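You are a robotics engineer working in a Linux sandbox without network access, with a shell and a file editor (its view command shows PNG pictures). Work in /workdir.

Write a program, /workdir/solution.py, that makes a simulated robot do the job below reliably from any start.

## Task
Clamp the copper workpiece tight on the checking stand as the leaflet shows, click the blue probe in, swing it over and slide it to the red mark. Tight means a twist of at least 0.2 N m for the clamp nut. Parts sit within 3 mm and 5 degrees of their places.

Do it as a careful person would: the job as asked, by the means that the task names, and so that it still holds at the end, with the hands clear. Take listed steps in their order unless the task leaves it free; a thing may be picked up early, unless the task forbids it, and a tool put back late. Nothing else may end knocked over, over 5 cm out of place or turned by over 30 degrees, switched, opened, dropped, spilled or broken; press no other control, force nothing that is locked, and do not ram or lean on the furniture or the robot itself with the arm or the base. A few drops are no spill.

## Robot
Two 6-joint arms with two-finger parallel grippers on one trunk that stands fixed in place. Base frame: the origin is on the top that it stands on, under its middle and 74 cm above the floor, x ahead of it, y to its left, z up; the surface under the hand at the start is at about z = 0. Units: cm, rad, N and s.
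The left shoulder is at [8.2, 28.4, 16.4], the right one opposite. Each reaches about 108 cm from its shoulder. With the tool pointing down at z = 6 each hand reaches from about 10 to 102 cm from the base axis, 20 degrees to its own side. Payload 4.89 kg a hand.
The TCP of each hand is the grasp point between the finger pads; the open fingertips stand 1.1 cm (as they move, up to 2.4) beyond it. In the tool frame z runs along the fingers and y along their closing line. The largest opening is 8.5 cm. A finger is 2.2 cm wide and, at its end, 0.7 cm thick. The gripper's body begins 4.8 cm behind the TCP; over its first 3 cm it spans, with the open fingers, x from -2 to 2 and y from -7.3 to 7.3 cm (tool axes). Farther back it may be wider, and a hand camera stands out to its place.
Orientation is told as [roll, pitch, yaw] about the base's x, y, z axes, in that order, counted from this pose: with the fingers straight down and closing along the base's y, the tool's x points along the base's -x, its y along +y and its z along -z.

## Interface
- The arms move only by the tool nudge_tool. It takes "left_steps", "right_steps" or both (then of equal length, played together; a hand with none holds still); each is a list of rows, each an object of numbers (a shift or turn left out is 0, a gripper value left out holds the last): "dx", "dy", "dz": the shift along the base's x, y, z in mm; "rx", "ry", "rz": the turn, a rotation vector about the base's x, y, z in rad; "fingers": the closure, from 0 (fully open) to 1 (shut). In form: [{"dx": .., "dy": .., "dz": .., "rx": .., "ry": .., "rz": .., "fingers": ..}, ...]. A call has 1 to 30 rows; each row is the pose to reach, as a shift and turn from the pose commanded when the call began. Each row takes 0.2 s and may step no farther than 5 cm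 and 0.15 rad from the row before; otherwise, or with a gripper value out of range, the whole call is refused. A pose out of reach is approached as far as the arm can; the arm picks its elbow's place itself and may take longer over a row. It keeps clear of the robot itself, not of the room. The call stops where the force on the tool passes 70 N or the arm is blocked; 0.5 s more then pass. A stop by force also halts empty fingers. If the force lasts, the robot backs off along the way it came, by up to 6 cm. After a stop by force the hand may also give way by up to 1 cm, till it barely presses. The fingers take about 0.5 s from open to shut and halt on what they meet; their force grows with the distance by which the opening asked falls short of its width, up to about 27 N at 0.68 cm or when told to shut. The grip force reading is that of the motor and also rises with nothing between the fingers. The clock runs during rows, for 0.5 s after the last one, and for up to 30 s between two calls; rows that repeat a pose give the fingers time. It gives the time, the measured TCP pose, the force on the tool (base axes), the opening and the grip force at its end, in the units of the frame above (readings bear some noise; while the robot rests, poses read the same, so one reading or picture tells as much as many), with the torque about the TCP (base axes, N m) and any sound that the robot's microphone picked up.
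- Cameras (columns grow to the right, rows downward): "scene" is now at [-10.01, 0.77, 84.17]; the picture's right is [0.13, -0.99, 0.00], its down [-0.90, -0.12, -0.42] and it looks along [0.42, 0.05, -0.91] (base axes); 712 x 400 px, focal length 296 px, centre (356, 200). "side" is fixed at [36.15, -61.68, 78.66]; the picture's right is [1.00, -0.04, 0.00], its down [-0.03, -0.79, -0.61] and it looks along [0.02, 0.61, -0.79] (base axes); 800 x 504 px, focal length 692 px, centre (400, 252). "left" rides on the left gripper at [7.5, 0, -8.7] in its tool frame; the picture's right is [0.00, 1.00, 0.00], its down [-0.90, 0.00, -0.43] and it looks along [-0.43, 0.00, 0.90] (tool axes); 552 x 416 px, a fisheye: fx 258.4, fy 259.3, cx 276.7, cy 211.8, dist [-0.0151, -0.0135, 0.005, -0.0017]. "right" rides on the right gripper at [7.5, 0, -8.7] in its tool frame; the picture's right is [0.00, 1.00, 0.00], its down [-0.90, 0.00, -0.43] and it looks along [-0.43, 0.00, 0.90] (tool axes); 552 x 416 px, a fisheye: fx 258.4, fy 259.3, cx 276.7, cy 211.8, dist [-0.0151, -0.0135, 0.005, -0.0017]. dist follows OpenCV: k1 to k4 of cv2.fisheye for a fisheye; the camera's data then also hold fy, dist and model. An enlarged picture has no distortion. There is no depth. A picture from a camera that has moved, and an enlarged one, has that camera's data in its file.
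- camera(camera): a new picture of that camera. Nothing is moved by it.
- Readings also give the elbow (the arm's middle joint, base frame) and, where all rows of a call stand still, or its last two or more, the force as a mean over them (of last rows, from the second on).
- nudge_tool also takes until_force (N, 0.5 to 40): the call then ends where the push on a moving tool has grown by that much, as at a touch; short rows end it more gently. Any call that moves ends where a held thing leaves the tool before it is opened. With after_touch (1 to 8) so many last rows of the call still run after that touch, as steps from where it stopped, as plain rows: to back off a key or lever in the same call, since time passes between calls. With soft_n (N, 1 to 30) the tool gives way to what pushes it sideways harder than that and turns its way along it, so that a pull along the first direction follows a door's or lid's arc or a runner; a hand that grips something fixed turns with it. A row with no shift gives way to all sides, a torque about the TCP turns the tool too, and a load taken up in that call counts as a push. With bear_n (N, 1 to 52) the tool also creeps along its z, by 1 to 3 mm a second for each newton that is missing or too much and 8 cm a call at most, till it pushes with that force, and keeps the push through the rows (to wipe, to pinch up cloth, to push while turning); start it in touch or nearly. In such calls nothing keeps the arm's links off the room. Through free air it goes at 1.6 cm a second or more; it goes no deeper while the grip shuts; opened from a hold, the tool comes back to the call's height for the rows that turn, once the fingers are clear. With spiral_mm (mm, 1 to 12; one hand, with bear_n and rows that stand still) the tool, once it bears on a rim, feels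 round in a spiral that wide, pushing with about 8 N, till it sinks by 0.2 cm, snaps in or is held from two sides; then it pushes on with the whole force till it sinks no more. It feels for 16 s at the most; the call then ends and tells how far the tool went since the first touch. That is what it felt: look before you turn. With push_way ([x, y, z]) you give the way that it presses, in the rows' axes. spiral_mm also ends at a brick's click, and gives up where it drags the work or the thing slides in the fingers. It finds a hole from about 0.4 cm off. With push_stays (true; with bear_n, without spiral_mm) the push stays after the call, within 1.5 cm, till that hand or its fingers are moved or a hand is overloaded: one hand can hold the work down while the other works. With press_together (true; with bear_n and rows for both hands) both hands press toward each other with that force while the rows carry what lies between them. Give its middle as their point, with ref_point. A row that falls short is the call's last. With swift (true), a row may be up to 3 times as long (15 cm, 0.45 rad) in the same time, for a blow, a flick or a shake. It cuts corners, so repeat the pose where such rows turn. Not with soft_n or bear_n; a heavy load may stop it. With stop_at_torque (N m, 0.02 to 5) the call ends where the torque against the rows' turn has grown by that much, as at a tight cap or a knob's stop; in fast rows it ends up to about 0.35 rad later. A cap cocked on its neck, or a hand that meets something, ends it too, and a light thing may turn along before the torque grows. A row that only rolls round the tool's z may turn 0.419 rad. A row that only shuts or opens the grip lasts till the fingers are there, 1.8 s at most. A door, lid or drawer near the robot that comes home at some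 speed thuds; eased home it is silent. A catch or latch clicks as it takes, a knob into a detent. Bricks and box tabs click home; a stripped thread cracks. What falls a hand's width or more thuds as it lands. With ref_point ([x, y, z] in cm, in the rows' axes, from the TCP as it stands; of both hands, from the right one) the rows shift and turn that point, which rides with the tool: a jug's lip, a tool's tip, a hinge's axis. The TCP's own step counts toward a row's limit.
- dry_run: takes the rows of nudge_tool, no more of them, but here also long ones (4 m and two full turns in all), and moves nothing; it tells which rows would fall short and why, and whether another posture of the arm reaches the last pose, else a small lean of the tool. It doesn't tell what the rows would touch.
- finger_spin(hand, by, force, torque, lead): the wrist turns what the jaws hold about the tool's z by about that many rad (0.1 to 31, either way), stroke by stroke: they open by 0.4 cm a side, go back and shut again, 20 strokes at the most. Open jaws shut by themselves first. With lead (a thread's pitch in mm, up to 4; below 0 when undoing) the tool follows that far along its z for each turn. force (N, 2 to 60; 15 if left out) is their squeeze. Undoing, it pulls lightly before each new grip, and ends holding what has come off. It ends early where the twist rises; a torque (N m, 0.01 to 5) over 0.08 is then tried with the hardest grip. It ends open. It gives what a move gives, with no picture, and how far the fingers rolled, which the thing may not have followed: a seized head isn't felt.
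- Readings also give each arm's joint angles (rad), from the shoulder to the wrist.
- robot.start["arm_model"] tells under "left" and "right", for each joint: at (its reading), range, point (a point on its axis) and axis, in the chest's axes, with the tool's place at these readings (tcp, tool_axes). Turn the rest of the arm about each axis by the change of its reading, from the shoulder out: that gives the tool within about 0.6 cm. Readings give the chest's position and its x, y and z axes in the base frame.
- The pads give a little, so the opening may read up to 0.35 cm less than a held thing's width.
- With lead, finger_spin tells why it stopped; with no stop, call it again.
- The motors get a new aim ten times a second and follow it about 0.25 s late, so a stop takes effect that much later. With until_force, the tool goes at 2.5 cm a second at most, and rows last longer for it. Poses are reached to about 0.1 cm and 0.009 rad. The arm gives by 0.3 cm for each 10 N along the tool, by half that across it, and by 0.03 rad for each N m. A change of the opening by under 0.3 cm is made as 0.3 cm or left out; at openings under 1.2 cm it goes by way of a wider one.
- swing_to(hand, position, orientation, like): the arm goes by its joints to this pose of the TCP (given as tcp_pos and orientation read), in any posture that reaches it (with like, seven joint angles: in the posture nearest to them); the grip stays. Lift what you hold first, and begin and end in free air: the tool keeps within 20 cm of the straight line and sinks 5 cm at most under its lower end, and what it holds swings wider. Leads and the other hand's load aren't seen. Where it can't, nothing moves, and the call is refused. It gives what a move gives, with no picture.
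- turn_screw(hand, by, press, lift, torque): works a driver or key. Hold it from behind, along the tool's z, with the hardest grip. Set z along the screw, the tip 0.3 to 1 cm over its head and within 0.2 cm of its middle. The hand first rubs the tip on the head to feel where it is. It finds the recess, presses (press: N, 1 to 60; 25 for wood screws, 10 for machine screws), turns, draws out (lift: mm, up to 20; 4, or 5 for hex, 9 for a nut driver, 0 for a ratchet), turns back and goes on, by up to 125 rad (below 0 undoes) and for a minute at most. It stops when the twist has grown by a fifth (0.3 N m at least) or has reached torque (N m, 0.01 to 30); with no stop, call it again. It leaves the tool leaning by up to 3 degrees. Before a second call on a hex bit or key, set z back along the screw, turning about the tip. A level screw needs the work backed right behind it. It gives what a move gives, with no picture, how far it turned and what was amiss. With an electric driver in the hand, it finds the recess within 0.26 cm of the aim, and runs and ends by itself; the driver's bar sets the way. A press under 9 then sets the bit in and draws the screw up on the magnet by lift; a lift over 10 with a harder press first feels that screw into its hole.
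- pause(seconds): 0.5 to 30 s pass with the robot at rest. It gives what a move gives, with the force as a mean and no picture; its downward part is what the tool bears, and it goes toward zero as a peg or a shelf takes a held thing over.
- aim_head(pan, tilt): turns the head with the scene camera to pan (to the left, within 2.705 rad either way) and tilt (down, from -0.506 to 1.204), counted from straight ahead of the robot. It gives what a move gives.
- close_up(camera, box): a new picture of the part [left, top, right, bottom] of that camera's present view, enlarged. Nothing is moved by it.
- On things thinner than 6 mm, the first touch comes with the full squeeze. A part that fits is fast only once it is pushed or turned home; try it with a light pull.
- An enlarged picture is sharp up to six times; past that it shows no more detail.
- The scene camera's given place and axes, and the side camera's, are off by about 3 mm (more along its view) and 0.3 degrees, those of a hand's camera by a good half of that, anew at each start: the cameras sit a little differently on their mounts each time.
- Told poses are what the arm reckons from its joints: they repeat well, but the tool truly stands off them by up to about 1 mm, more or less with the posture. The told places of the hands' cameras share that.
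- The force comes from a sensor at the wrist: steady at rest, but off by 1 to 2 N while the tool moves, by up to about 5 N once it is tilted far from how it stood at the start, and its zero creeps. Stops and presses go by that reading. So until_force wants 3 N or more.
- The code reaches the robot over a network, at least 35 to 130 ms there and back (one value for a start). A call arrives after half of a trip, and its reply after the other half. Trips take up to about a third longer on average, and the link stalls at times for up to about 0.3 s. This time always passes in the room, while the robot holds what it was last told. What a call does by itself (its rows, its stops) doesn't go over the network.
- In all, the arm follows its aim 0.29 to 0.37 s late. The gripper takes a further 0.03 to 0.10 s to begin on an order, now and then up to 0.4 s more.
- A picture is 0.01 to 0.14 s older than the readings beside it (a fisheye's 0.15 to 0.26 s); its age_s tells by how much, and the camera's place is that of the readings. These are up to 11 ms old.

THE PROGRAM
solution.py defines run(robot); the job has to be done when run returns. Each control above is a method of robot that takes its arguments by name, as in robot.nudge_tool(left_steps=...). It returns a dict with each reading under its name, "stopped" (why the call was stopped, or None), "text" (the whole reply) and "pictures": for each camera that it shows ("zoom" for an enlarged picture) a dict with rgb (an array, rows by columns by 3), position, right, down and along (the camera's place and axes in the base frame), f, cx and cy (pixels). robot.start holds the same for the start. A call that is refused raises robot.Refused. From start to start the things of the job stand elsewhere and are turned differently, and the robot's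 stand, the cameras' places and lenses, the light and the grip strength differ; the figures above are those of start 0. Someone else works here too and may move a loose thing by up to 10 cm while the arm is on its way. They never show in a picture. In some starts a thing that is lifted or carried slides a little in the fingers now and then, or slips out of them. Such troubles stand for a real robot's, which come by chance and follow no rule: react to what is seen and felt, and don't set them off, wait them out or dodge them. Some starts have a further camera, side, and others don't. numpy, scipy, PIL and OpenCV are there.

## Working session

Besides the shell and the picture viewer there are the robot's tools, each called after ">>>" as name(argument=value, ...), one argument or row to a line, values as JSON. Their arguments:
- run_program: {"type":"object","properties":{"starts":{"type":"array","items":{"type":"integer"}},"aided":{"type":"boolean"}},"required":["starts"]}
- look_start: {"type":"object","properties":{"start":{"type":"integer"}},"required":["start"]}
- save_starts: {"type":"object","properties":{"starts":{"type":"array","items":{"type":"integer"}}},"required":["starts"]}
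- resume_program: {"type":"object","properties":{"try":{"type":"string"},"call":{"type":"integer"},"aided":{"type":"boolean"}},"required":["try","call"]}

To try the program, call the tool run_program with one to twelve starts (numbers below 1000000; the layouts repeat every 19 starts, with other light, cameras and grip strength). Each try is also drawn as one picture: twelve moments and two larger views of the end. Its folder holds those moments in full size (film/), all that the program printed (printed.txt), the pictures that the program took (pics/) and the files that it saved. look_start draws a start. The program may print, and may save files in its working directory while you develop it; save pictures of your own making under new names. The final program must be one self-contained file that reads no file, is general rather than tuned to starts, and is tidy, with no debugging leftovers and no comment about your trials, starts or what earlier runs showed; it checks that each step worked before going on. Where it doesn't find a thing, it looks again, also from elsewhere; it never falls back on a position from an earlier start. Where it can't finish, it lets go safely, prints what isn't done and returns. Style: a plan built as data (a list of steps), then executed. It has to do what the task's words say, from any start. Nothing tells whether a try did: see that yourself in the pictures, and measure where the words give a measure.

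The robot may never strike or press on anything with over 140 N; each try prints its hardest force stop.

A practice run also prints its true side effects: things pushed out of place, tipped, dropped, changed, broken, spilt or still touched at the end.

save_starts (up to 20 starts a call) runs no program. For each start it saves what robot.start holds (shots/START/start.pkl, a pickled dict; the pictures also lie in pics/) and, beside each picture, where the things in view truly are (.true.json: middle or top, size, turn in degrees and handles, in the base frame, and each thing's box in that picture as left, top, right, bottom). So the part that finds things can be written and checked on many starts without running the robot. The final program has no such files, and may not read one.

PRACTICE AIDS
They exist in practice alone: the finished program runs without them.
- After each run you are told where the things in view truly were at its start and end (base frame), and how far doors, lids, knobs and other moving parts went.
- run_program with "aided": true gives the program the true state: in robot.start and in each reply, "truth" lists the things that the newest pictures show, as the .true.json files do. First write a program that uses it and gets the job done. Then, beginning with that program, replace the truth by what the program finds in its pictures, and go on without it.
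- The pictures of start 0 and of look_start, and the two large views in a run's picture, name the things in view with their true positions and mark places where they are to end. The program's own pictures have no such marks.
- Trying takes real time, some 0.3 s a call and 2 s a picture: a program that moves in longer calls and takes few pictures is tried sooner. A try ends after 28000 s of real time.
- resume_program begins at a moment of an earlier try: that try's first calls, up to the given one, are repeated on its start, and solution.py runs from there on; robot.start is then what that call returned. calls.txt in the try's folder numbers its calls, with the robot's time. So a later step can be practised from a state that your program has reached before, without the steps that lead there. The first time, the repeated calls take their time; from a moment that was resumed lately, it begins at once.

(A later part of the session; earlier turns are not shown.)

>>> run_program(
  starts=[310,311,312,313,316,317,320,308,314,319,322,315],
)

```text
start 310: the program ran to its end; ended at 867 s after 398 calls; force stops 0; side effects: none; picture: runs/052_start310/film.png
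truly, at the start (base frame, cm): locating pin middle [41.4, 12.3, 1.5], turned -6.0 degrees; locating pin middle [22.0, -12.5, 0.5], turned -117.0 degrees; copper test workpiece middle [26.2, 23.1, 0.8], turned -79.0 degrees; clamp washer middle [39.5, 5.5, 2.1], turned -90.0 degrees; clamp nut middle [32.3, 3.1, 0.8], turned 31.0 degrees; gauging probe middle [22.0, -28.0, 6.6], turned -90.0 degrees; probe leaflet middle [55.5, -13.2, 13.3], turned -90.0 degrees; swing arm middle [37.3, -20.3, 8.0], turned to 80.0 degrees (shut 0.0, open 80.0); probe slide middle [35.9, -21.8, 7.9], slid to 0.0 (shut 0.0, open 4.2); notebook middle [55.0, 30.0, 0.7], turned -84.0 degrees
truly, at the end (base frame, cm): locating pin middle [28.0, -15.3, 2.1], turned -10.0 degrees; locating pin middle [28.0, -5.7, 2.1], turned -101.0 degrees; copper test workpiece middle [28.0, -10.4, 2.8], turned -90.0 degrees; clamp washer middle [28.0, -8.8, 3.4], turned -138.0 degrees; clamp nut middle [28.0, -8.9, 4.3], turned -127.0 degrees; gauging probe middle [28.0, -12.7, 9.8], turned -170.0 degrees; probe leaflet middle [55.5, -13.2, 13.3], turned -90.0 degrees; swing arm middle [32.6, -15.1, 8.0], turned to 0.2 degrees (shut 0.0, open 80.0); probe slide middle [28.1, -14.1, 7.9], slid to 2.75 (shut 0.0, open 4.2); notebook middle [55.0, 30.0, 0.7], turned -84.0 degrees
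truly, parts that move: swing arm turns from 0 (shut) to 80 (open) degrees: 80 at the start, -0 to 80 on the way, 0.2 at the end; probe slide slides from 0 (shut) to 42 (open) mm: 0 at the start, 0 to 27.5 on the way, 27.5 at the end
The job is done.

start 311: the program ran to its end; ended at 1118 s after 528 calls; force stops 0; side effects: none; picture: runs/052_start311/film.png
truly, at the start (base frame, cm): locating pin middle [25.8, 21.8, 1.5], turned -112.0 degrees; locating pin middle [44.2, 16.4, 1.5], turned 36.0 degrees; copper test workpiece middle [19.9, -13.2, 0.8], turned -49.0 degrees; clamp washer middle [44.5, 10.5, 2.1], turned -90.0 degrees; clamp nut middle [10.0, -1.2, 0.8], turned 76.0 degrees; gauging probe middle [27.0, -23.0, 6.6], turned -90.0 degrees; notebook middle [60.0, 35.0, 0.7], turned -84.0 degrees; swing arm middle [42.3, -15.3, 8.0], turned to 80.0 degrees (shut 0.0, open 80.0); probe slide middle [40.9, -16.8, 7.9], slid to 0.0 (shut 0.0, open 4.2); probe leaflet middle [58.2, 1.3, 13.3], turned -91.0 degrees
truly, at the end (base frame, cm): locating pin middle [33.0, -10.3, 2.1], turned -115.0 degrees; locating pin middle [33.0, -0.7, 2.1], turned -33.0 degrees; copper test workpiece middle [32.9, -5.5, 2.8], turned -90.0 degrees; clamp washer middle [33.0, -3.9, 3.4], turned -160.0 degrees; clamp nut middle [33.0, -3.9, 4.3], turned 78.0 degrees; gauging probe middle [32.9, -7.7, 9.8], turned -170.0 degrees; swing arm middle [37.6, -10.1, 8.0], turned to 0.1 degrees (shut 0.0, open 80.0); probe slide middle [32.9, -9.1, 7.9], slid to 2.86 (shut 0.0, open 4.2); probe leaflet middle [58.2, 1.3, 13.3], turned -91.0 degrees
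truly, parts that move: swing arm turns from 0 (shut) to 80 (open) degrees: 80 at the start, -0 to 80 on the way, 0.1 at the end; probe slide slides from 0 (shut) to 42 (open) mm: 0 at the start, 0 to 28.6 on the way, 28.6 at the end
Setback while trying to screw the nut on: the nut is not in its place.
The job is done.

start 312: the program ran to its end; ended at 1050 s after 385 calls; force stops 0; side effects: none; picture: runs/052_start312/film.png
truly, at the start (base frame, cm): locating pin middle [56.7, 18.7, 1.5], turned -136.0 degrees; locating pin middle [37.2, -22.4, 1.5], turned -1.0 degrees; copper test workpiece middle [15.7, 2.0, 0.8], turned -165.0 degrees; clamp washer middle [44.5, 5.5, 2.1], turned -90.0 degrees; clamp nut middle [26.2, -4.7, 0.8], turned 55.0 degrees; gauging probe middle [27.0, -28.0, 6.6], turned -90.0 degrees; swing arm middle [42.3, -20.3, 8.0], turned to 80.0 degrees (shut 0.0, open 80.0); probe slide middle [40.9, -21.8, 7.9], slid to 0.0 (shut 0.0, open 4.2); probe leaflet middle [60.7, -8.4, 13.3], turned -93.0 degrees; notebook middle [60.0, 30.0, 0.7], turned -84.0 degrees; scrap tray middle [36.0, -50.8, 1.5], turned -90.0 degrees
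truly, at the end (base frame, cm): locating pin middle [33.0, -5.7, 2.1], turned -164.0 degrees; locating pin middle [33.0, -15.3, 2.1], turned -6.0 degrees; copper test workpiece middle [33.0, -10.4, 2.8], turned -90.0 degrees; clamp washer middle [33.0, -8.9, 3.4], turned -139.0 degrees; clamp nut middle [33.0, -8.9, 4.3], turned -114.0 degrees; gauging probe middle [33.1, -12.7, 9.8], turned -171.0 degrees; swing arm middle [37.6, -15.1, 8.0], turned to 0.1 degrees (shut 0.0, open 80.0); probe slide middle [33.1, -14.1, 7.9], slid to 2.74 (shut 0.0, open 4.2); probe leaflet middle [60.7, -8.4, 13.3], turned -93.0 degrees
truly, parts that move: swing arm turns from 0 (shut) to 80 (open) degrees: 80 at the start, -0 to 80 on the way, 0.1 at the end; probe slide slides from 0 (shut) to 42 (open) mm: 0 at the start, 0 to 27.4 on the way, 27.4 at the end
The job is done.

start 313: the program ran to its end; ended at 958 s after 411 calls; force stops 0; side effects: none; picture: runs/052_start313/film.png
truly, at the start (base frame, cm): locating pin middle [29.5, -20.8, 1.5], turned -46.0 degrees; locating pin middle [23.1, -6.2, 1.5], turned 158.0 degrees; copper test workpiece middle [26.1, 17.3, 0.8], turned -26.0 degrees; clamp washer middle [44.5, 5.5, 2.1], turned -90.0 degrees; clamp nut middle [34.4, 1.0, 0.8], turned 109.0 degrees; gauging probe middle [27.0, -28.0, 6.6], turned -90.0 degrees; probe leaflet middle [59.6, -2.6, 13.3], turned -97.0 degrees; probe slide middle [40.9, -21.8, 7.9], slid to 0.0 (shut 0.0, open 4.2); swing arm middle [42.3, -20.3, 8.0], turned to 80.0 degrees (shut 0.0, open 80.0); notebook middle [60.0, 30.0, 0.7], turned -84.0 degrees; scrap tray middle [36.0, -50.8, 1.5], turned -90.0 degrees; clogged element middle [41.0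, -62.0, 2.8], turned -90.0 degrees; filter leaflet middle [61.9, -77.0, 13.3], turned -90.0 degrees
truly, at the end (base frame, cm): locating pin middle [33.0, -5.7, 2.1], turned 115.0 degrees; locating pin middle [33.0, -15.3, 2.1], turned 157.0 degrees; copper test workpiece middle [33.0, -10.5, 2.8], turned -90.0 degrees; clamp washer middle [32.9, -8.9, 3.4], turned -138.0 degrees; clamp nut middle [33.0, -8.9, 4.3], turned -113.0 degrees; gauging probe middle [33.0, -12.8, 9.8], turned -169.0 degrees; swing arm middle [37.6, -15.1, 8.0], turned to 0.3 degrees (shut 0.0, open 80.0); probe slide middle [33.0, -14.1, 7.9], slid to 2.77 (shut 0.0, open 4.2); probe leaflet middle [59.6, -2.6, 13.3], turned -97.0 degrees
truly, parts that move: probe slide slides from 0 (shut) to 42 (open) mm: 0 at the start, 0 to 27.7 on the way, 27.7 at the end; swing arm turns from 0 (shut) to 80 (open) degrees: 80 at the start, -0 to 80 on the way, 0.3 at the end
Setback while trying to screw the nut on: the fingers did not get round the nut.
The job is done.

start 316: the program ran to its end; ended at 858 s after 384 calls; force stops 0; side effects: none; picture: runs/052_start316/film.png
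truly, at the start (base frame, cm): locating pin middle [30.4, 18.8, 1.5], turned -64.0 degrees; locating pin middle [36.9, 9.6, 1.5], turned 30.0 degrees; copper test workpiece middle [25.5, -3.1, 0.8], turned -86.0 degrees; clamp washer middle [44.5, 10.5, 2.1], turned -90.0 degrees; clamp nut middle [17.8, 17.4, 0.8], turned -172.0 degrees; gauging probe middle [27.0, -23.0, 6.6], turned -90.0 degrees; swing arm middle [42.3, -15.3, 8.0], turned to 80.0 degrees (shut 0.0, open 80.0); probe slide middle [40.9, -16.8, 7.9], slid to 0.0 (shut 0.0, open 4.2); notebook middle [60.0, 35.0, 0.7], turned -84.0 degrees; probe leaflet middle [58.6, -1.0, 13.3], turned -86.0 degrees
truly, at the end (base frame, cm): locating pin middle [33.0, -10.3, 2.1], turned -155.0 degrees; locating pin middle [33.0, -0.7, 2.1], turned -34.0 degrees; copper test workpiece middle [33.0, -5.5, 2.8], turned -90.0 degrees; clamp washer middle [32.9, -3.9, 3.4], turned -171.0 degrees; clamp nut middle [33.0, -3.9, 4.3], turned 46.0 degrees; gauging probe middle [33.0, -7.8, 9.8], turned -169.0 degrees; swing arm middle [37.6, -10.1, 8.0], turned to 0.5 degrees (shut 0.0, open 80.0); probe slide middle [33.0, -9.1, 7.9], slid to 2.76 (shut 0.0, open 4.2); probe leaflet middle [58.6, -1.0, 13.3], turned -86.0 degrees
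truly, parts that move: swing arm turns from 0 (shut) to 80 (open) degrees: 80 at the start, -0 to 80 on the way, 0.5 at the end; probe slide slides from 0 (shut) to 42 (open) mm: 0 at the start, 0 to 27.6 on the way, 27.6 at the end
The job is done.

start 317: the program ran to its end; ended at 922 s after 408 calls; force stops 0; side effects: none; picture: runs/052_start317/film.png
truly, at the start (base frame, cm): locating pin middle [23.3, -18.2, 1.5], turned 140.0 degrees; locating pin middle [37.7, -3.1, 1.5], turned 153.0 degrees; copper test workpiece middle [33.5, 23.0, 0.8], turned -12.0 degrees; clamp washer middle [34.5, 15.5, 2.1], turned -90.0 degrees; clamp nut middle [24.4, 32.9, 0.8], turned 78.0 degrees; gauging probe middle [17.0, -18.0, 6.6], turned -90.0 degrees; probe leaflet middle [52.5, -0.2, 13.3], turned -91.0 degrees; swing arm middle [32.3, -10.3, 8.0], turned to 80.0 degrees (shut 0.0, open 80.0); notebook middle [50.0, 40.0, 0.7], turned -84.0 degrees; probe slide middle [30.9, -11.8, 7.9], slid to 0.0 (shut 0.0, open 4.2)
truly, at the end (base frame, cm): locating pin middle [23.0, -5.3, 2.1], turned 135.0 degrees; locating pin middle [23.0, 4.3, 2.1], turned 27.0 degrees; copper test workpiece middle [23.0, -0.4, 2.8], turned -90.0 degrees; clamp washer middle [23.0, 1.2, 3.4], turned -150.0 degrees; clamp nut middle [23.0, 1.1, 4.3], turned -96.0 degrees; gauging probe middle [23.0, -2.7, 9.8], turned -170.0 degrees; probe leaflet middle [52.5, -0.2, 13.3], turned -91.0 degrees
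truly, parts that move: swing arm turns from 0 (shut) to 80 (open) degrees: 80 at the start, -0 to 80 on the way, 0.1 at the end; probe slide slides from 0 (shut) to 42 (open) mm: 0 at the start, 0 to 27.8 on the way, 27.8 at the end
The job is done.

start 320: the program ran to its end; ended at 794 s after 362 calls; force stops 0; side effects: none; picture: runs/052_start320/film.png
truly, at the start (base frame, cm): locating pin middle [21.8, 13.9, 1.5], turned -20.0 degrees; locating pin middle [49.5, -6.5, 1.5], turned 167.0 degrees; copper test workpiece middle [12.1, 13.4, 0.8], turned -29.0 degrees; clamp washer middle [44.5, 10.5, 2.1], turned -90.0 degrees; clamp nut middle [44.5, 19.1, 0.8], turned 22.0 degrees; gauging probe middle [27.0, -23.0, 6.6], turned -90.0 degrees; probe leaflet middle [61.9, -8.9, 13.3], turned -91.0 degrees; swing arm middle [42.3, -15.3, 8.0], turned to 80.0 degrees (shut 0.0, open 80.0); notebook middle [60.0, 35.0, 0.7], turned -84.0 degrees; probe slide middle [40.9, -16.8, 7.9], slid to 0.0 (shut 0.0, open 4.2)
truly, at the end (base frame, cm): locating pin middle [33.0, -10.3, 2.1], turned -19.0 degrees; locating pin middle [33.0, -0.7, 2.1], turned -124.0 degrees; copper test workpiece middle [32.9, -5.5, 2.8], turned -90.0 degrees; clamp washer middle [33.0, -3.8, 3.4], turned -144.0 degrees; clamp nut middle [33.0, -3.9, 4.3], turned -133.0 degrees; gauging probe middle [33.0, -7.7, 9.8], turned -171.0 degrees; swing arm middle [37.6, -10.1, 8.0], turned to 0.1 degrees (shut 0.0, open 80.0); probe leaflet middle [61.9, -8.9, 13.3], turned -91.0 degrees; probe slide middle [33.0, -9.1, 7.9], slid to 2.76 (shut 0.0, open 4.2)
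truly, parts that move: swing arm turns from 0 (shut) to 80 (open) degrees: 80 at the start, -0 to 80 on the way, 0.1 at the end; probe slide slides from 0 (shut) to 42 (open) mm: 0 at the start, 0 to 27.6 on the way, 27.6 at the end
The job is done.

start 308: the program ran to its end; ended at 973 s after 384 calls; force stops 0; side effects: none; picture: runs/052_start308/film.png
truly, at the start (base frame, cm): locating pin middle [26.1, -9.7, 1.5], turned 64.0 degrees; locating pin middle [41.1, 7.8, 1.5], turned -87.0 degrees; copper test workpiece middle [12.3, 8.2, 0.8], turned 45.0 degrees; clamp washer middle [44.5, 10.5, 2.1], turned -90.0 degrees; clamp nut middle [21.0, 1.5, 0.8], turned 89.0 degrees; gauging probe middle [27.0, -23.0, 6.6], turned -90.0 degrees; probe leaflet middle [60.4, -14.8, 13.3], turned -96.0 degrees; swing arm middle [42.3, -15.3, 8.0], turned to 80.0 degrees (shut 0.0, open 80.0); probe slide middle [40.9, -16.8, 7.9], slid to 0.0 (shut 0.0, open 4.2); notebook middle [60.0, 35.0, 0.7], turned -84.0 degrees
truly, at the end (base frame, cm): locating pin middle [33.0, -10.3, 2.1], turned 61.0 degrees; locating pin middle [33.0, -0.7, 2.1], turned -179.0 degrees; copper test workpiece middle [33.0, -5.5, 2.8], turned -90.0 degrees; clamp washer middle [33.0, -3.8, 3.4], turned -140.0 degrees; clamp nut middle [33.0, -3.9, 4.3], turned -82.0 degrees; gauging probe middle [33.0, -7.7, 9.8], turned -170.0 degrees; probe leaflet middle [60.4, -14.8, 13.3], turned -96.0 degrees; swing arm middle [37.6, -10.1, 8.0], turned to 0.1 degrees (shut 0.0, open 80.0); probe slide middle [33.0, -9.1, 7.9], slid to 2.8 (shut 0.0, open 4.2)
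truly, parts that move: swing arm turns from 0 (shut) to 80 (open) degrees: 80 at the start, -0 to 80 on the way, 0.1 at the end; probe slide slides from 0 (shut) to 42 (open) mm: 0 at the start, 0 to 28 on the way, 28 at the end
The job is done.

start 314: the program ran to its end; ended at 913 s after 425 calls; force stops 0; side effects: none; picture: runs/052_start314/film.png
truly, at the start (base frame, cm): locating pin middle [16.8, -8.7, 1.5], turned 10.0 degrees; locating pin middle [22.1, 11.3, 1.5], turned 126.0 degrees; copper test workpiece middle [24.7, -10.0, 0.8], turned 78.0 degrees; clamp washer middle [44.5, 10.5, 2.1], turned -90.0 degrees; clamp nut middle [44.3, 5.4, 0.8], turned -70.0 degrees; gauging probe middle [27.0, -23.0, 6.6], turned -90.0 degrees; probe leaflet middle [59.2, -17.6, 13.3], turned -91.0 degrees; probe slide middle [40.9, -16.8, 7.9], slid to 0.0 (shut 0.0, open 4.2); swing arm middle [42.3, -15.3, 8.0], turned to 80.0 degrees (shut 0.0, open 80.0); scrap tray middle [36.0, -45.8, 1.5], turned -90.0 degrees; clogged element middle [41.0, -57.0, 2.8], turned -90.0 degrees; new element middle [31.0, -57.0, 2.8], turned -90.0 degrees; filter leaflet middle [61.9, -72.0, 13.3], turned -90.0 degrees
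truly, at the end (base frame, cm): locating pin middle [33.0, -0.7, 2.1], turned 90.0 degrees; locating pin middle [33.0, -10.3, 2.1], turned 124.0 degrees; copper test workpiece middle [33.0, -5.5, 2.8], turned -90.0 degrees; clamp washer middle [33.0, -3.9, 3.4], turned -26.0 degrees; clamp nut middle [33.0, -3.9, 4.3], turned 95.0 degrees; gauging probe middle [32.9, -7.7, 9.8], turned -177.0 degrees; probe leaflet middle [59.2, -17.6, 13.3], turned -91.0 degrees; swing arm middle [37.6, -10.1, 8.0], turned to 0.1 degrees (shut 0.0, open 80.0); probe slide middle [32.9, -9.1, 7.9], slid to 2.89 (shut 0.0, open 4.2)
truly, parts that move: probe slide slides from 0 (shut) to 42 (open) mm: 0 at the start, 0 to 28.9 on the way, 28.9 at the end; swing arm turns from 0 (shut) to 80 (open) degrees: 80 at the start, -0 to 80 on the way, 0.1 at the end
Setback while trying to put the washer on the stud: the left hand was stopped on its way: stopped in row 20 (left hand): the held thing left the tool;
The job is done.

start 319: the program ran to its end; ended at 785 s after 347 calls; force stops 0; side effects: none; picture: runs/052_start319/film.png
truly, at the start (base frame, cm): locating pin middle [47.0, 18.1, 1.5], turned 130.0 degrees; locating pin middle [24.4, 17.7, 1.5], turned -65.0 degrees; copper test workpiece middle [16.1, 2.7, 0.8], turned 145.0 degrees; clamp washer middle [39.5, 5.5, 2.1], turned -90.0 degrees; clamp nut middle [38.1, 0.5, 0.8], turned 117.0 degrees; gauging probe middle [22.0, -28.0, 6.6], turned -90.0 degrees; probe leaflet middle [56.9, -11.0, 13.3], turned -90.0 degrees; swing arm middle [37.3, -20.3, 8.0], turned to 80.0 degrees (shut 0.0, open 80.0); probe slide middle [35.9, -21.8, 7.9], slid to 0.0 (shut 0.0, open 4.2);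 notebook middle [55.0, 30.0, 0.7], turned -84.0 degrees
truly, at the end (base frame, cm): locating pin middle [28.0, -5.7, 2.1], turned 59.0 degrees; locating pin middle [28.0, -15.3, 2.1], turned -64.0 degrees; copper test workpiece middle [28.0, -10.5, 2.8], turned -90.0 degrees; clamp washer middle [28.0, -8.8, 3.4], turned -149.0 degrees; clamp nut middle [28.0, -8.9, 4.3], turned -43.0 degrees; gauging probe middle [28.0, -12.7, 9.8], turned -176.0 degrees; probe leaflet middle [56.9, -11.0, 13.3], turned -90.0 degrees; swing arm middle [32.6, -15.1, 8.0], turned to 0.1 degrees (shut 0.0, open 80.0); probe slide middle [28.0, -14.1, 7.9], slid to 2.82 (shut 0.0, open 4.2); notebook middle [55.0, 30.0, 0.7], turned -84.0 degrees
truly, parts that move: swing arm turns from 0 (shut) to 80 (open) degrees: 80 at the start, -0 to 80 on the way, 0.1 at the end; probe slide slides from 0 (shut) to 42 (open) mm: 0 at the start, 0 to 28.2 on the way, 28.2 at the end
The job is done.

start 322: the program ran to its end; ended at 890 s after 417 calls; force stops 0; side effects: none; picture: runs/052_start322/film.png
truly, at the start (base frame, cm): locating pin middle [42.8, 19.0, 1.5], turned -2.0 degrees; locating pin middle [13.8, -17.8, 1.5], turned -48.0 degrees; copper test workpiece middle [9.1, 17.5, 0.8], turned 87.0 degrees; clamp washer middle [39.5, 5.5, 2.1], turned -90.0 degrees; clamp nut middle [19.1, -5.3, 0.8], turned 45.0 degrees; gauging probe middle [22.0, -28.0, 6.6], turned -90.0 degrees; probe leaflet middle [56.4, -3.3, 13.3], turned -91.0 degrees; swing arm middle [37.3, -20.3, 8.0], turned to 80.0 degrees (shut 0.0, open 80.0); probe slide middle [35.9, -21.8, 7.9], slid to 0.0 (shut 0.0, open 4.2); notebook middle [55.0, 30.0, 0.7],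 turned -84.0 degrees
truly, at the end (base frame, cm): locating pin middle [28.0, -15.3, 2.1], turned -5.0 degrees; locating pin middle [28.0, -5.7, 2.1], turned 17.0 degrees; copper test workpiece middle [28.0, -10.6, 2.8], turned -90.0 degrees; clamp washer middle [28.0, -8.9, 3.4], turned -137.0 degrees; clamp nut middle [28.0, -8.9, 4.3], turned -102.0 degrees; gauging probe middle [28.0, -12.7, 9.8], turned -170.0 degrees; swing arm middle [32.6, -15.1, 8.0], turned to 0.1 degrees (shut 0.0, open 80.0); probe slide middle [28.0, -14.1, 7.9], slid to 2.83 (shut 0.0, open 4.2); probe leaflet middle [56.4, -3.3, 13.3], turned -91.0 degrees; notebook middle [55.0, 30.0, 0.7], turned -84.0 degrees
truly, parts that move: swing arm turns from 0 (shut) to 80 (open) degrees: 80 at the start, -0 to 80 on the way, 0.1 at the end; probe slide slides from 0 (shut) to 42 (open) mm: 0 at the start, 0 to 28.3 on the way, 28.3 at the end
The job is done.

start 315: the program ran to its end; ended at 919 s after 399 calls; force stops 0; side effects: none; picture: runs/052_start315/film.png
truly, at the start (base frame, cm): locating pin middle [25.0, 12.6, 1.5], turned -58.0 degrees; locating pin middle [34.3, 6.6, 1.5], turned -180.0 degrees; copper test workpiece middle [21.4, 24.6, 0.8], turned -65.0 degrees; clamp washer middle [44.5, 10.5, 2.1], turned -90.0 degrees; clamp nut middle [30.5, 7.4, 0.8], turned -81.0 degrees; gauging probe middle [27.0, -23.0, 6.6], turned -90.0 degrees; probe leaflet middle [61.0, -12.6, 13.3], turned -86.0 degrees; swing arm middle [42.3, -15.3, 8.0], turned to 80.0 degrees (shut 0.0, open 80.0); probe slide middle [40.9, -16.8, 7.9], slid to 0.0 (shut 0.0, open 4.2); notebook middle [60.0, 35.0, 0.7], turned -84.0 degrees
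truly, at the end (base frame, cm): locating pin middle [33.0, -10.3, 2.1], turned -59.0 degrees; locating pin middle [33.0, -0.7, 2.1], turned 112.0 degrees; copper test workpiece middle [32.9, -5.5, 2.8], turned -90.0 degrees; clamp washer middle [33.0, -3.9, 3.4], turned -160.0 degrees; clamp nut middle [33.0, -3.9, 4.3], turned 126.0 degrees; gauging probe middle [32.9, -7.7, 9.8], turned -170.0 degrees; probe leaflet middle [61.0, -12.6, 13.3], turned -86.0 degrees; swing arm middle [37.6, -10.1, 8.0], turned to 0.1 degrees (shut 0.0, open 80.0); probe slide middle [32.9, -9.1, 7.9], slid to 2.86 (shut 0.0, open 4.2)
truly, parts that move: swing arm turns from 0 (shut) to 80 (open) degrees: 80 at the start, -0 to 80 on the way, 0.1 at the end; probe slide slides from 0 (shut) to 42 (open) mm: 0 at the start, 0 to 28.6 on the way, 28.6 at the end
The job is done.
```

```bash
cd /workdir; for s in 311 313 314; do echo == $s; grep -n -B14 -A14 "Setback" runs/052_start$s/log.txt | grep -v "no approach" | cut -c1-230 | head -40; done
```

```text
== 311
61-[272 456] press [ 0.05  0.01 -0.04 -0.   -0.01] [2.5 0.5 2.7] False
62-[275 479] spin text ['fingers rolled: 2.443', 'strokes: 2', 'stopped: the grip shut on nothing']
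63-[275 479] spin 0.0 [ 0.01  0.13 -0.    0.7  -0.  ] [ 0.1 -1.4  0.7]
64-[276 481] spin text ['fingers rolled: 0.0', 'strokes: 0', 'stopped: the jaws are shut, and hold nothing']
65-[276 481] spin 0.0 [ 0.01  0.14 -0.    0.7  -0.  ] [ 0.1 -1.4  0.5]
66-[277 483] spin text ['fingers rolled: 0.0', 'strokes: 0', 'stopped: the jaws are shut, and hold nothing']
67-[277 483] spin 0.0 [ 0.01  0.14 -0.    0.7  -0.  ] [ 0.1 -1.6  0.3]
68-[278 485] spin text ['fingers rolled: 0.0', 'strokes: 0', 'stopped: the jaws are shut, and hold nothing']
69-[278 485] spin 0.0 [ 0.01  0.13 -0.    0.7  -0.  ] [-0.1 -1.3  0.2]
70-[279 488] spin text ['fingers rolled: 0.0', 'strokes: 0', 'stopped: the jaws are shut, and hold nothing']
71-[279 488] spin 0.0 [ 0.01  0.13 -0.    0.7  -0.  ] [ 0.5 -1.7  0.4]
72-[282 490] seated nut 0.29 [-0.01  0.07 -0.27  0.    0.  ]
73-[286 495] seated nut 0.18 [-0.05 -0.02  0.03  0.    0.  ]
74-[290 501] seated nut 0.29 [ 0.02  0.03 -0.25  0.    0.  ]
75:[290 501] Setback while trying to screw the nut on: the nut is not in its place.
76-[302 519] seated nut 0.36 [ 0.01  0.03 -0.43  0.    0.  ]
77-[306 524] seated nut 0.33 [-0.   -0.01 -0.4   0.    0.  ]
78-[310 530] seated nut 0.72 [ 0.04  0.04 -1.11  0.    0.  ]
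79-[324 541] survey probe [(0.85, [26.9, -23.2, 6.6, 0.0, 0.0])] nut [(0.48, [21.5, -4.5, 0.8, 0.0, 3.1]), (0.34, [64.7, 27.5, 1.3, 1.8, 1.6])]
80-[330 566] approach right [38.19 -3.92 22.    0.    0.  ] room 11.67 cost 0.04 try 0
81-[332 567] look round [32.94 -3.92  0.  ] [(0.48, [21.5, -4.5, 0.8, 0.0, 3.1]), (0.34, [64.7, 27.5, 1.3, 1.8, 1.6])]
82-[336 575] approach right [22.78 -4.52  2.54  0.    0.8 ] room 0.58 cost 0.87 try 0
83-[338 576] examine nut 0.65 [21.27 -4.13  1.3  -0.99  1.57] [-0.2   0.39  0.55 -0.99 -1.57] []
84-[341 582] approach right [22.28 -5.7   2.54 -0.99  0.8 ] room 0.58 cost 1.11 try 0
85-[343 584] examine nut 0.9 [21.26 -4.09  1.3  -0.98  1.57] [-0.01  0.04  0.    0.01  0.  ] []
86-[350 597] gripped [22.36 -5.64  2.62 -0.99  0.8 ] [ 0.07  0.01  0.08 -0.    0.  ] 2.6 [ 0.5  0.  -2.4] [32.1, 39.6]
87-[353 600] hold nut [-0.37 -0.   -2.28  0.    0.77] sunk 0.82 [ 0.   -0.05  0.01  0.    0.01] askew 0.8 [-0.03 -0.05  0.06  0.    0.01] False
88-[368 612] approach right [ 18.67 -12.03   2.93   0.03  -0.78] room 0.93 cost 0.57 try 5
89-[370 613] hold nut [-0.37 -0.   -2.27  0.    0.78] sunk 0.85 [ 0.09 -0.04 -0.04  0.   -0.  ] askew 0.84 [ 0.11 -0.04 -0.06  0.   -0.  ] False
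== 313
35-[176 312] Done: lay the workpiece on the pins.
36-[180 318] approach left [44.41  5.42  4.26 -0.6   0.  ] room 1.16 cost 0.22 try 0
37-[182 319] examine washer 1.16 [44.49  5.55  2.1   0.    0.  ] [0.08 0.12 0.   0.   0.  ] []
38-[190 334] gripped [44.41  5.53  4.24 -0.61 -0.01] [-0.08 -0.02 -0.02 -0.01 -0.01] 2.6 [-0.2  0.   1. ] [31.6, 0.0]
39-[193 337] hold washer [ 0.05  0.   -2.14  0.    0.01] sunk 0.68 [ 0.03  0.06  0.06  0.   -0.  ] askew 0.63 [ 0.27  0.02 -0.22  0.   -0.01] False
40-[196 343] approach left [32.91 -8.77  5.48 -1.4  -0.  ] room 0.26 cost 1.69 try 0
41-[198 344] hold washer [ 0.08  0.   -2.08  0.    0.  ] sunk 0.77 [-0.01 -0.01 -0.07  0.   -0.01] askew 0.73 [ 0.22  0.01 -0.32  0.   -0.01] False
42-[204 355] touch [ 0.04 -0.04  0.04 -0.   -0.  ] [0.1 0.  0.4] True
43-[205 357] press [ 0.02 -0.04  0.04 -0.   -0.  ] [0.2 0.6 3. ] False
44-[210 362] seated washer 0.96 [-0.01  0.01  0.15  0.    0.  ]
45-[210 362] Done: put the washer on the stud.
46-[214 367] approach left [34.28  0.9   2.68 -1.6   0.  ] room 0.68 cost 0.93 try 0
47-[216 368] examine nut 1.0 [34.33  0.96  0.75  0.    0.  ] [0.05 0.05 0.   0.   0.  ] []
48-[224 384] gripped [34.32  0.94  2.69 -1.6   0.01] [-0.01 -0.02  0.01 -0.    0.01] 0.0 [-0.3  0.2  1. ] [20.2, 0.0]
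49:[226 386] Setback while trying to screw the nut on: the fingers did not get round the nut.
50-[244 402] survey probe [(0.79, [26.9, -27.9, 6.6, 0.0, 0.0])] nut [(0.78, [38.6, 4.5, 0.8, 0.0, 0.0])]
51-[250 417] approach left [39.58  0.96 22.    0.    0.  ] room 14.78 cost 0.04 try 0
52-[252 418] look round [34.33  0.96  0.  ] [(0.86, [38.7, 4.6, 0.8, 0.0, 0.0]), (0.52, [44.3, 5.0, 2.4, 0.0, 3.1]), (0.45, [35.8, -11.5, 3.3, 0.0, 1.6])]
53-[256 428] approach left [38.7   4.58  2.68  0.    0.  ] room 0.68 cost 0.71 try 0
54-[258 429] examine nut 1.03 [38.7   4.63  0.75  0.    0.  ] [0.   0.05 0.   0.   0.  ] []
55-[266 444] gripped [38.7   4.64  2.7   0.    0.  ] [0.   0.01 0.02 0.   0.  ] 2.55 [ 0.  -0.2  1.4] [31.4, 0.1]
56-[269 447] hold nut [-0.   -0.   -1.95  0.    0.  ] sunk 0.64 [-0.    0.05  0.06  0.   -0.  ] askew 0.65 [-0.04  0.06  0.11  0.    0.05] False
57-[272 455] approach left [32.92 -8.85  6.92 -1.    0.  ] room 1.55 cost 0.1 try 0
58-[274 456] hold nut [-0.    0.   -1.89  0.   -0.  ] sunk 0.74 [-0.06  0.02 -0.03  0.   -0.  ] askew 0.73 [-0.06  0.02 -0.03  0.   -0.  ] False
59-[280 467] touch [ 0.    0.03  0.01 -0.   -0.01] [-0.1 -0.2  1.2] True
60-[281 469] press [ 0.    0.02  0.01 -0.    0.  ] [-0.5  0.8  3.4] False
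61-[284 522] spin text ['fingers rolled: 12.008', 'strokes: 6']
62-[284 522] spin 0.0 [ 0.05 -0.02 -0.18  0.57  0.01] [-0.2  0.   0.7]
63-[285 563] spin text ['fingers rolled: 12.008', 'strokes: 5']
== 314
27-[145 235] examine workpiece 0.93 [24.63 -9.99  0.8   1.37  0.  ] [ 0.07 -0.02  0.   -0.01  0.  ] []
28-[153 256] gripped [ 24.69 -10.04   2.56   1.37   0.  ] [ 0.06 -0.05  0.06 -0.    0.  ] 4.35 [0.  0.2 1. ] [0.0, 27.8]
29-[156 259] hold workpiece [ 0.04  0.   -1.76  0.   -0.  ] sunk 0.75 [ 0.01  0.09 -0.    0.    0.  ] askew 0.75 [-0.08  0.08  0.08  0.    0.01] False
30-[161 274] approach right [32.93 -5.46  4.56 -1.57 -0.  ] room 0.83 cost 1.03 try 0
31-[163 275] hold workpiece [ 0.05  0.   -1.76  0.    0.  ] sunk 0.77 [-0.03 -0.08 -0.05  0.   -0.  ] askew 0.82 [-0.14 -0.07  0.08  0.    0.01] False
32-[166 284] touch [ 0.06 -0.03  2.08 -0.   -0.  ] [ 0.7 -0.3 -0.6] True
33-[167 286] press [ 0.08 -0.02 -0.06 -0.   -0.  ] [ 0.2 -3.5  4.9] False
34-[173 291] seated workpiece 0.87 [-0.03  0.04  0.03  0.    0.  ]
35-[173 291] Done: lay the workpiece on the pins.
36-[180 304] approach left [44.39 10.51  4.26  0.    0.  ] room 1.16 cost 0.14 try 0
37-[182 305] examine washer 1.2 [44.41 10.57  2.1   0.    0.  ] [0.03 0.06 0.   0.   0.  ] []
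38-[190 318] gripped [44.44 10.53  4.25  0.   -0.01] [ 0.03 -0.04 -0.01  0.   -0.01] 2.61 [-0.4  0.2  0. ] [27.9, 0.1]
39-[193 321] hold washer [-0.04  0.   -2.15  0.    0.  ] sunk 0.75 [ 0.    0.1   0.06  0.   -0.  ] askew 0.77 [ 0.18  0.07 -0.21  0.   -0.06] False
40-[196 329] STOP nudge_tool stopped in row 20 (left hand): the held thing left the tool; the commanded pose is now the measured one
41:[196 329] Setback while trying to put the washer on the stud: the left hand was stopped on its way: stopped in row 20 (left hand): the held thing left the tool; the commanded pose is now the measured one.
42-[208 346] seated washer 0.14 [-0.02  0.04 -0.22  0.    0.  ]
43-[212 350] seated washer 0.07 [-0.04  0.01 -0.22  0.    0.  ]
44-[216 356] seated washer 0.13 [ 0.03  0.04 -0.39  0.    0.  ]
45-[230 366] survey probe [(0.81, [27.0, -23.0, 6.6, 0.0, 0.0])] nut [(0.8, [44.2, 5.4, 0.8, 0.0, 0.0])] washer []
46-[236 387] approach right [38.18 -3.85 22.    0.    0.  ] room 11.66 cost 0.04 try 0
47-[238 388] look round [32.93 -3.85  0.  ] [(1.11, [31.0, -3.5, 3.4, 0.0, 0.0])]
48-[242 396] approach right [31.02 -3.51  5.68  0.4   0.  ] room 0.48 cost 2.62 try 0
49-[244 397] examine washer 1.13 [31.04 -3.52  3.4   0.    0.  ] [ 0.01 -0.01  0.    0.    0.  ] []
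50-[252 411] gripped [31.1  -3.57  5.68  0.4   0.  ] [ 0.06 -0.05  0.   -0.    0.  ] 2.61 [ 0.3 -0.2  1.5] [22.7, 28.0]
51-[255 414] hold washer [-0.03  0.   -2.28  0.   -0.  ] sunk 0.92 [-0.02  0.07  0.06  0.   -0.  ] askew 0.89 [ 0.11  0.06 -0.12  0.   -0.05] False
52-[258 421] approach right [32.94 -3.84  5.62  1.4   0.01] room 0.39 cost 1.4 try 0
53-[260 422] hold washer [-0.05  0.   -2.22  0.   -0.01] sunk 0.9 [ 0.1   0.12 -0.02  0.   -0.  ] askew 0.8 [ 0.22  0.1  -0.2   0.   -0.04] False
54-[265 432] touch [ 0.06  0.02  0.05 -0.    0.  ] [0.3 0.1 0.4] True
55-[266 434] press [ 0.06  0.02  0.05 -0.    0.  ] [-0.2 -0.2  3. ] False
```

```bash
cd /workdir && for d in runs/052_start*; do echo == $d; grep -E "spin text|tighten|HEARD|STOP" $d/log.txt | sed -e 's/spin text//' | cut -c1-210 | tail -9; done | head -130
```

```text
== runs/052_start308
[253 656]  ['fingers rolled: 6.318', 'strokes: 8']
[254 695]  ['fingers rolled: 2.199', 'strokes: 5', 'stopped: the twist at the wrist rose to the torque asked for']
[267 728]  ['fingers rolled: 2.496', 'strokes: 3']
[272 753]  ['fingers rolled: 2.496', 'strokes: 3']
[277 776]  ['fingers rolled: 2.496', 'strokes: 2']
[282 797]  ['fingers rolled: 0.628', 'strokes: 2', 'stopped: the twist at the wrist rose to the torque asked for']
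[282 797] tighten 0.38 [32.97 -3.91  6.22 -2.49 -0.  ] [ 0.3 -0.2 -0.1]
[285 800] Done: tighten the nut.
[318 865] HEARD nudge_tool ['heard: snap']
== runs/052_start310
[291 570]  ['fingers rolled: 12.008', 'strokes: 5']
[292 629]  ['fingers rolled: 9.948', 'strokes: 6', 'stopped: it turns too hard, or the strokes slip, at about 0.25 N m']
[302 660]  ['fingers rolled: 2.496', 'strokes: 3']
[307 682]  ['fingers rolled: 2.496', 'strokes: 3']
[312 705]  ['fingers rolled: 2.496', 'strokes: 2']
[317 725]  ['fingers rolled: 0.559', 'strokes: 2', 'stopped: the twist at the wrist rose to the torque asked for']
[317 725] tighten 0.25 [27.97 -8.9   6.19 -3.13  0.  ] [ 0.7  0.8 -0.2]
[320 728] Done: tighten the nut.
[357 797] HEARD nudge_tool ['heard: snap']
== runs/052_start311
[413 826]  ['fingers rolled: 12.008', 'strokes: 6']
[418 890]  ['fingers rolled: 5.149', 'strokes: 7', 'stopped: it turns too hard, or the strokes slip, at about 0.34 N m']
[430 913]  ['fingers rolled: 2.496', 'strokes: 2']
[435 935]  ['fingers rolled: 2.496', 'strokes: 2']
[440 966]  ['fingers rolled: 2.496', 'strokes: 3']
[445 983]  ['fingers rolled: 0.0', 'strokes: 2', 'stopped: the twist at the wrist rose to the torque asked for']
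[445 983] tighten 0.34 [33.1  -3.89  6.24 -1.09  0.  ] [ 0.4 -1.6 -0.1]
[448 985] Done: tighten the nut.
[482 1044] HEARD nudge_tool ['heard: snap']
== runs/052_start312
[256 756]  ['fingers rolled: 9.547', 'strokes: 11']
[273 806]  ['fingers rolled: 4.102', 'strokes: 4', 'stopped: the twist at the wrist rose to the torque asked for']
[278 820]  ['fingers rolled: 2.496', 'strokes: 2']
[283 843]  ['fingers rolled: 2.496', 'strokes: 2']
[288 866]  ['fingers rolled: 2.496', 'strokes: 2']
[293 891]  ['fingers rolled: 0.0', 'strokes: 2', 'stopped: the twist at the wrist rose to the torque asked for']
[293 891] tighten 0.38 [32.99 -8.94  6.2  -1.03 -0.  ] [0.7 0.4 0. ]
[296 894] Done: tighten the nut.
[331 957] HEARD nudge_tool ['heard: snap']
== runs/052_start313
[291 683]  ['fingers rolled: 12.008', 'strokes: 5']
[296 713]  ['fingers rolled: 1.606', 'strokes: 4', 'stopped: it turns too hard, or the strokes slip, at about 0.33 N m']
[309 746]  ['fingers rolled: 2.496', 'strokes: 3']
[314 770]  ['fingers rolled: 2.496', 'strokes: 3']
[319 794]  ['fingers rolled: 2.496', 'strokes: 3']
[324 810]  ['fingers rolled: 0.0', 'strokes: 2', 'stopped: the twist at the wrist rose to the torque asked for']
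[324 810] tighten 0.33 [33.05 -8.89  6.18 -2.37 -0.  ] [0.2 0.  1. ]
[327 813] Done: tighten the nut.
[365 882] HEARD nudge_tool ['heard: snap']
== runs/052_start314
[309 646]  ['fingers rolled: 12.008', 'strokes: 7']
[314 686]  ['fingers rolled: 3.979', 'strokes: 4', 'stopped: it turns too hard, or the strokes slip, at about 0.27 N m']
[327 717]  ['fingers rolled: 2.496', 'strokes: 3']
[332 739]  ['fingers rolled: 2.496', 'strokes: 3']
[335 759]  ['fingers rolled: 2.496', 'strokes: 2']
[340 775]  ['fingers rolled: 0.017', 'strokes: 2', 'stopped: the twist at the wrist rose to the torque asked for']
[340 775] tighten 0.27 [32.99 -3.91  6.22 -2.46 -0.01] [-0.4 -0.4 -0.3]
[343 778] Done: tighten the nut.
[379 841] HEARD nudge_tool ['heard: snap']
== runs/052_start315
[281 604]  ['fingers rolled: 11.362', 'strokes: 6']
[286 682]  ['fingers rolled: 8.57', 'strokes: 10', 'stopped: it turns too hard, or the strokes slip, at about 0.28 N m']
[299 714]  ['fingers rolled: 2.496', 'strokes: 3']
[304 738]  ['fingers rolled: 2.496', 'strokes: 3']
[309 760]  ['fingers rolled: 2.496', 'strokes: 2']
[314 777]  ['fingers rolled: 0.0', 'strokes: 2', 'stopped: the twist at the wrist rose to the torque asked for']
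[314 777] tighten 0.28 [32.97 -3.86  6.06 -2.4  -0.  ] [-1.   0.3  0.6]
[317 780] Done: tighten the nut.
[354 846] HEARD nudge_tool ['heard: snap']
== runs/052_start316
[269 554]  ['fingers rolled: 12.008', 'strokes: 5']
[270 613]  ['fingers rolled: 10.263', 'strokes: 6', 'stopped: it turns too hard, or the strokes slip, at about 0.23 N m']
[283 646]  ['fingers rolled: 2.496', 'strokes: 3']
[288 671]  ['fingers rolled: 2.496', 'strokes: 3']
[293 695]  ['fingers rolled: 2.496', 'strokes: 2']
[297 711]  ['fingers rolled: 0.0', 'strokes: 2', 'stopped: the twist at the wrist rose to the torque asked for']
[297 711] tighten 0.23 [32.92 -4.02  6.17 -2.57  0.  ] [ 0.4 -0.5  0.2]
[300 714] Done: tighten the nut.
[338 783] HEARD nudge_tool ['heard: snap']
== runs/052_start317
[296 608]  ['fingers rolled: 12.008', 'strokes: 5']
[297 666]  ['fingers rolled: 9.582', 'strokes: 6', 'stopped: it turns too hard, or the strokes slip, at about 0.35 N m']
[309 702]  ['fingers rolled: 2.496', 'strokes: 3']
[313 726]  ['fingers rolled: 2.496', 'strokes: 3']
[318 751]  ['fingers rolled: 2.496', 'strokes: 3']
[323 768]  ['fingers rolled: 0.0', 'strokes: 2', 'stopped: the twist at the wrist rose to the torque asked for']
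[323 768] tighten 0.35 [22.93  1.11  6.2  -2.37 -0.  ] [-0.3  0.5  0.1]
[326 771] Done: tighten the nut.
[363 844] HEARD nudge_tool ['heard: snap']
== runs/052_start319
[235 491]  ['fingers rolled: 12.008', 'strokes: 6']
[236 544]  ['fingers rolled: 10.524', 'strokes: 6', 'stopped: it turns too hard, or the strokes slip, at about 0.23 N m']
[249 578]  ['fingers rolled: 2.496', 'strokes: 3']
[254 602]  ['fingers rolled: 2.496', 'strokes: 3']
[256 622]  ['fingers rolled: 2.496', 'strokes: 3']
[261 639]  ['fingers rolled: 0.0', 'strokes: 2', 'stopped: the twist at the wrist rose to the torque asked for']
[261 639] tighten 0.23 [27.95 -8.96  6.2  -2.46 -0.  ] [ 0.  -0.1 -0.5]
[264 642] Done: tighten the nut.
[301 710] HEARD nudge_tool ['heard: snap']
== runs/052_start320
[247 495]  ['fingers rolled: 12.008', 'strokes: 5']
[248 554]  ['fingers rolled: 11.292', 'strokes: 6', 'stopped: it turns too hard, or the strokes slip, at about 0.32 N m']
[261 586]  ['fingers rolled: 2.496', 'strokes: 3']
[266 609]  ['fingers rolled: 2.496', 'strokes: 3']
[271 632]  ['fingers rolled: 2.496', 'strokes: 2']
[276 649]  ['fingers rolled: 0.0', 'strokes: 2', 'stopped: the twist at the wrist rose to the torque asked for']
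[276 649] tighten 0.32 [32.95 -3.94  6.07 -2.41  0.  ] [0.4 0.4 0.3]
[279 652] Done: tighten the nut.
[317 721] HEARD nudge_tool ['heard: snap']
== runs/052_start322
[286 569]  ['fingers rolled: 12.008', 'strokes: 5']
[287 628]  ['fingers rolled: 10.263', 'strokes: 6', 'stopped: it turns too hard, or the strokes slip, at about 0.27 N m']
[300 652]  ['fingers rolled: 2.496', 'strokes: 2']
[305 675]  ['fingers rolled: 2.496', 'strokes: 2']
[310 705]  ['fingers rolled: 2.496', 'strokes: 3']
[315 723]  ['fingers rolled: 0.0', 'strokes: 2', 'stopped: the twist at the wrist rose to the torque asked for']
[315 723] tighten 0.27 [28.05 -8.83  6.17 -1.16 -0.01] [0.8 0.4 0.4]
[318 725] Done: tighten the nut.
[353 785] HEARD nudge_tool ['heard: snap']
```

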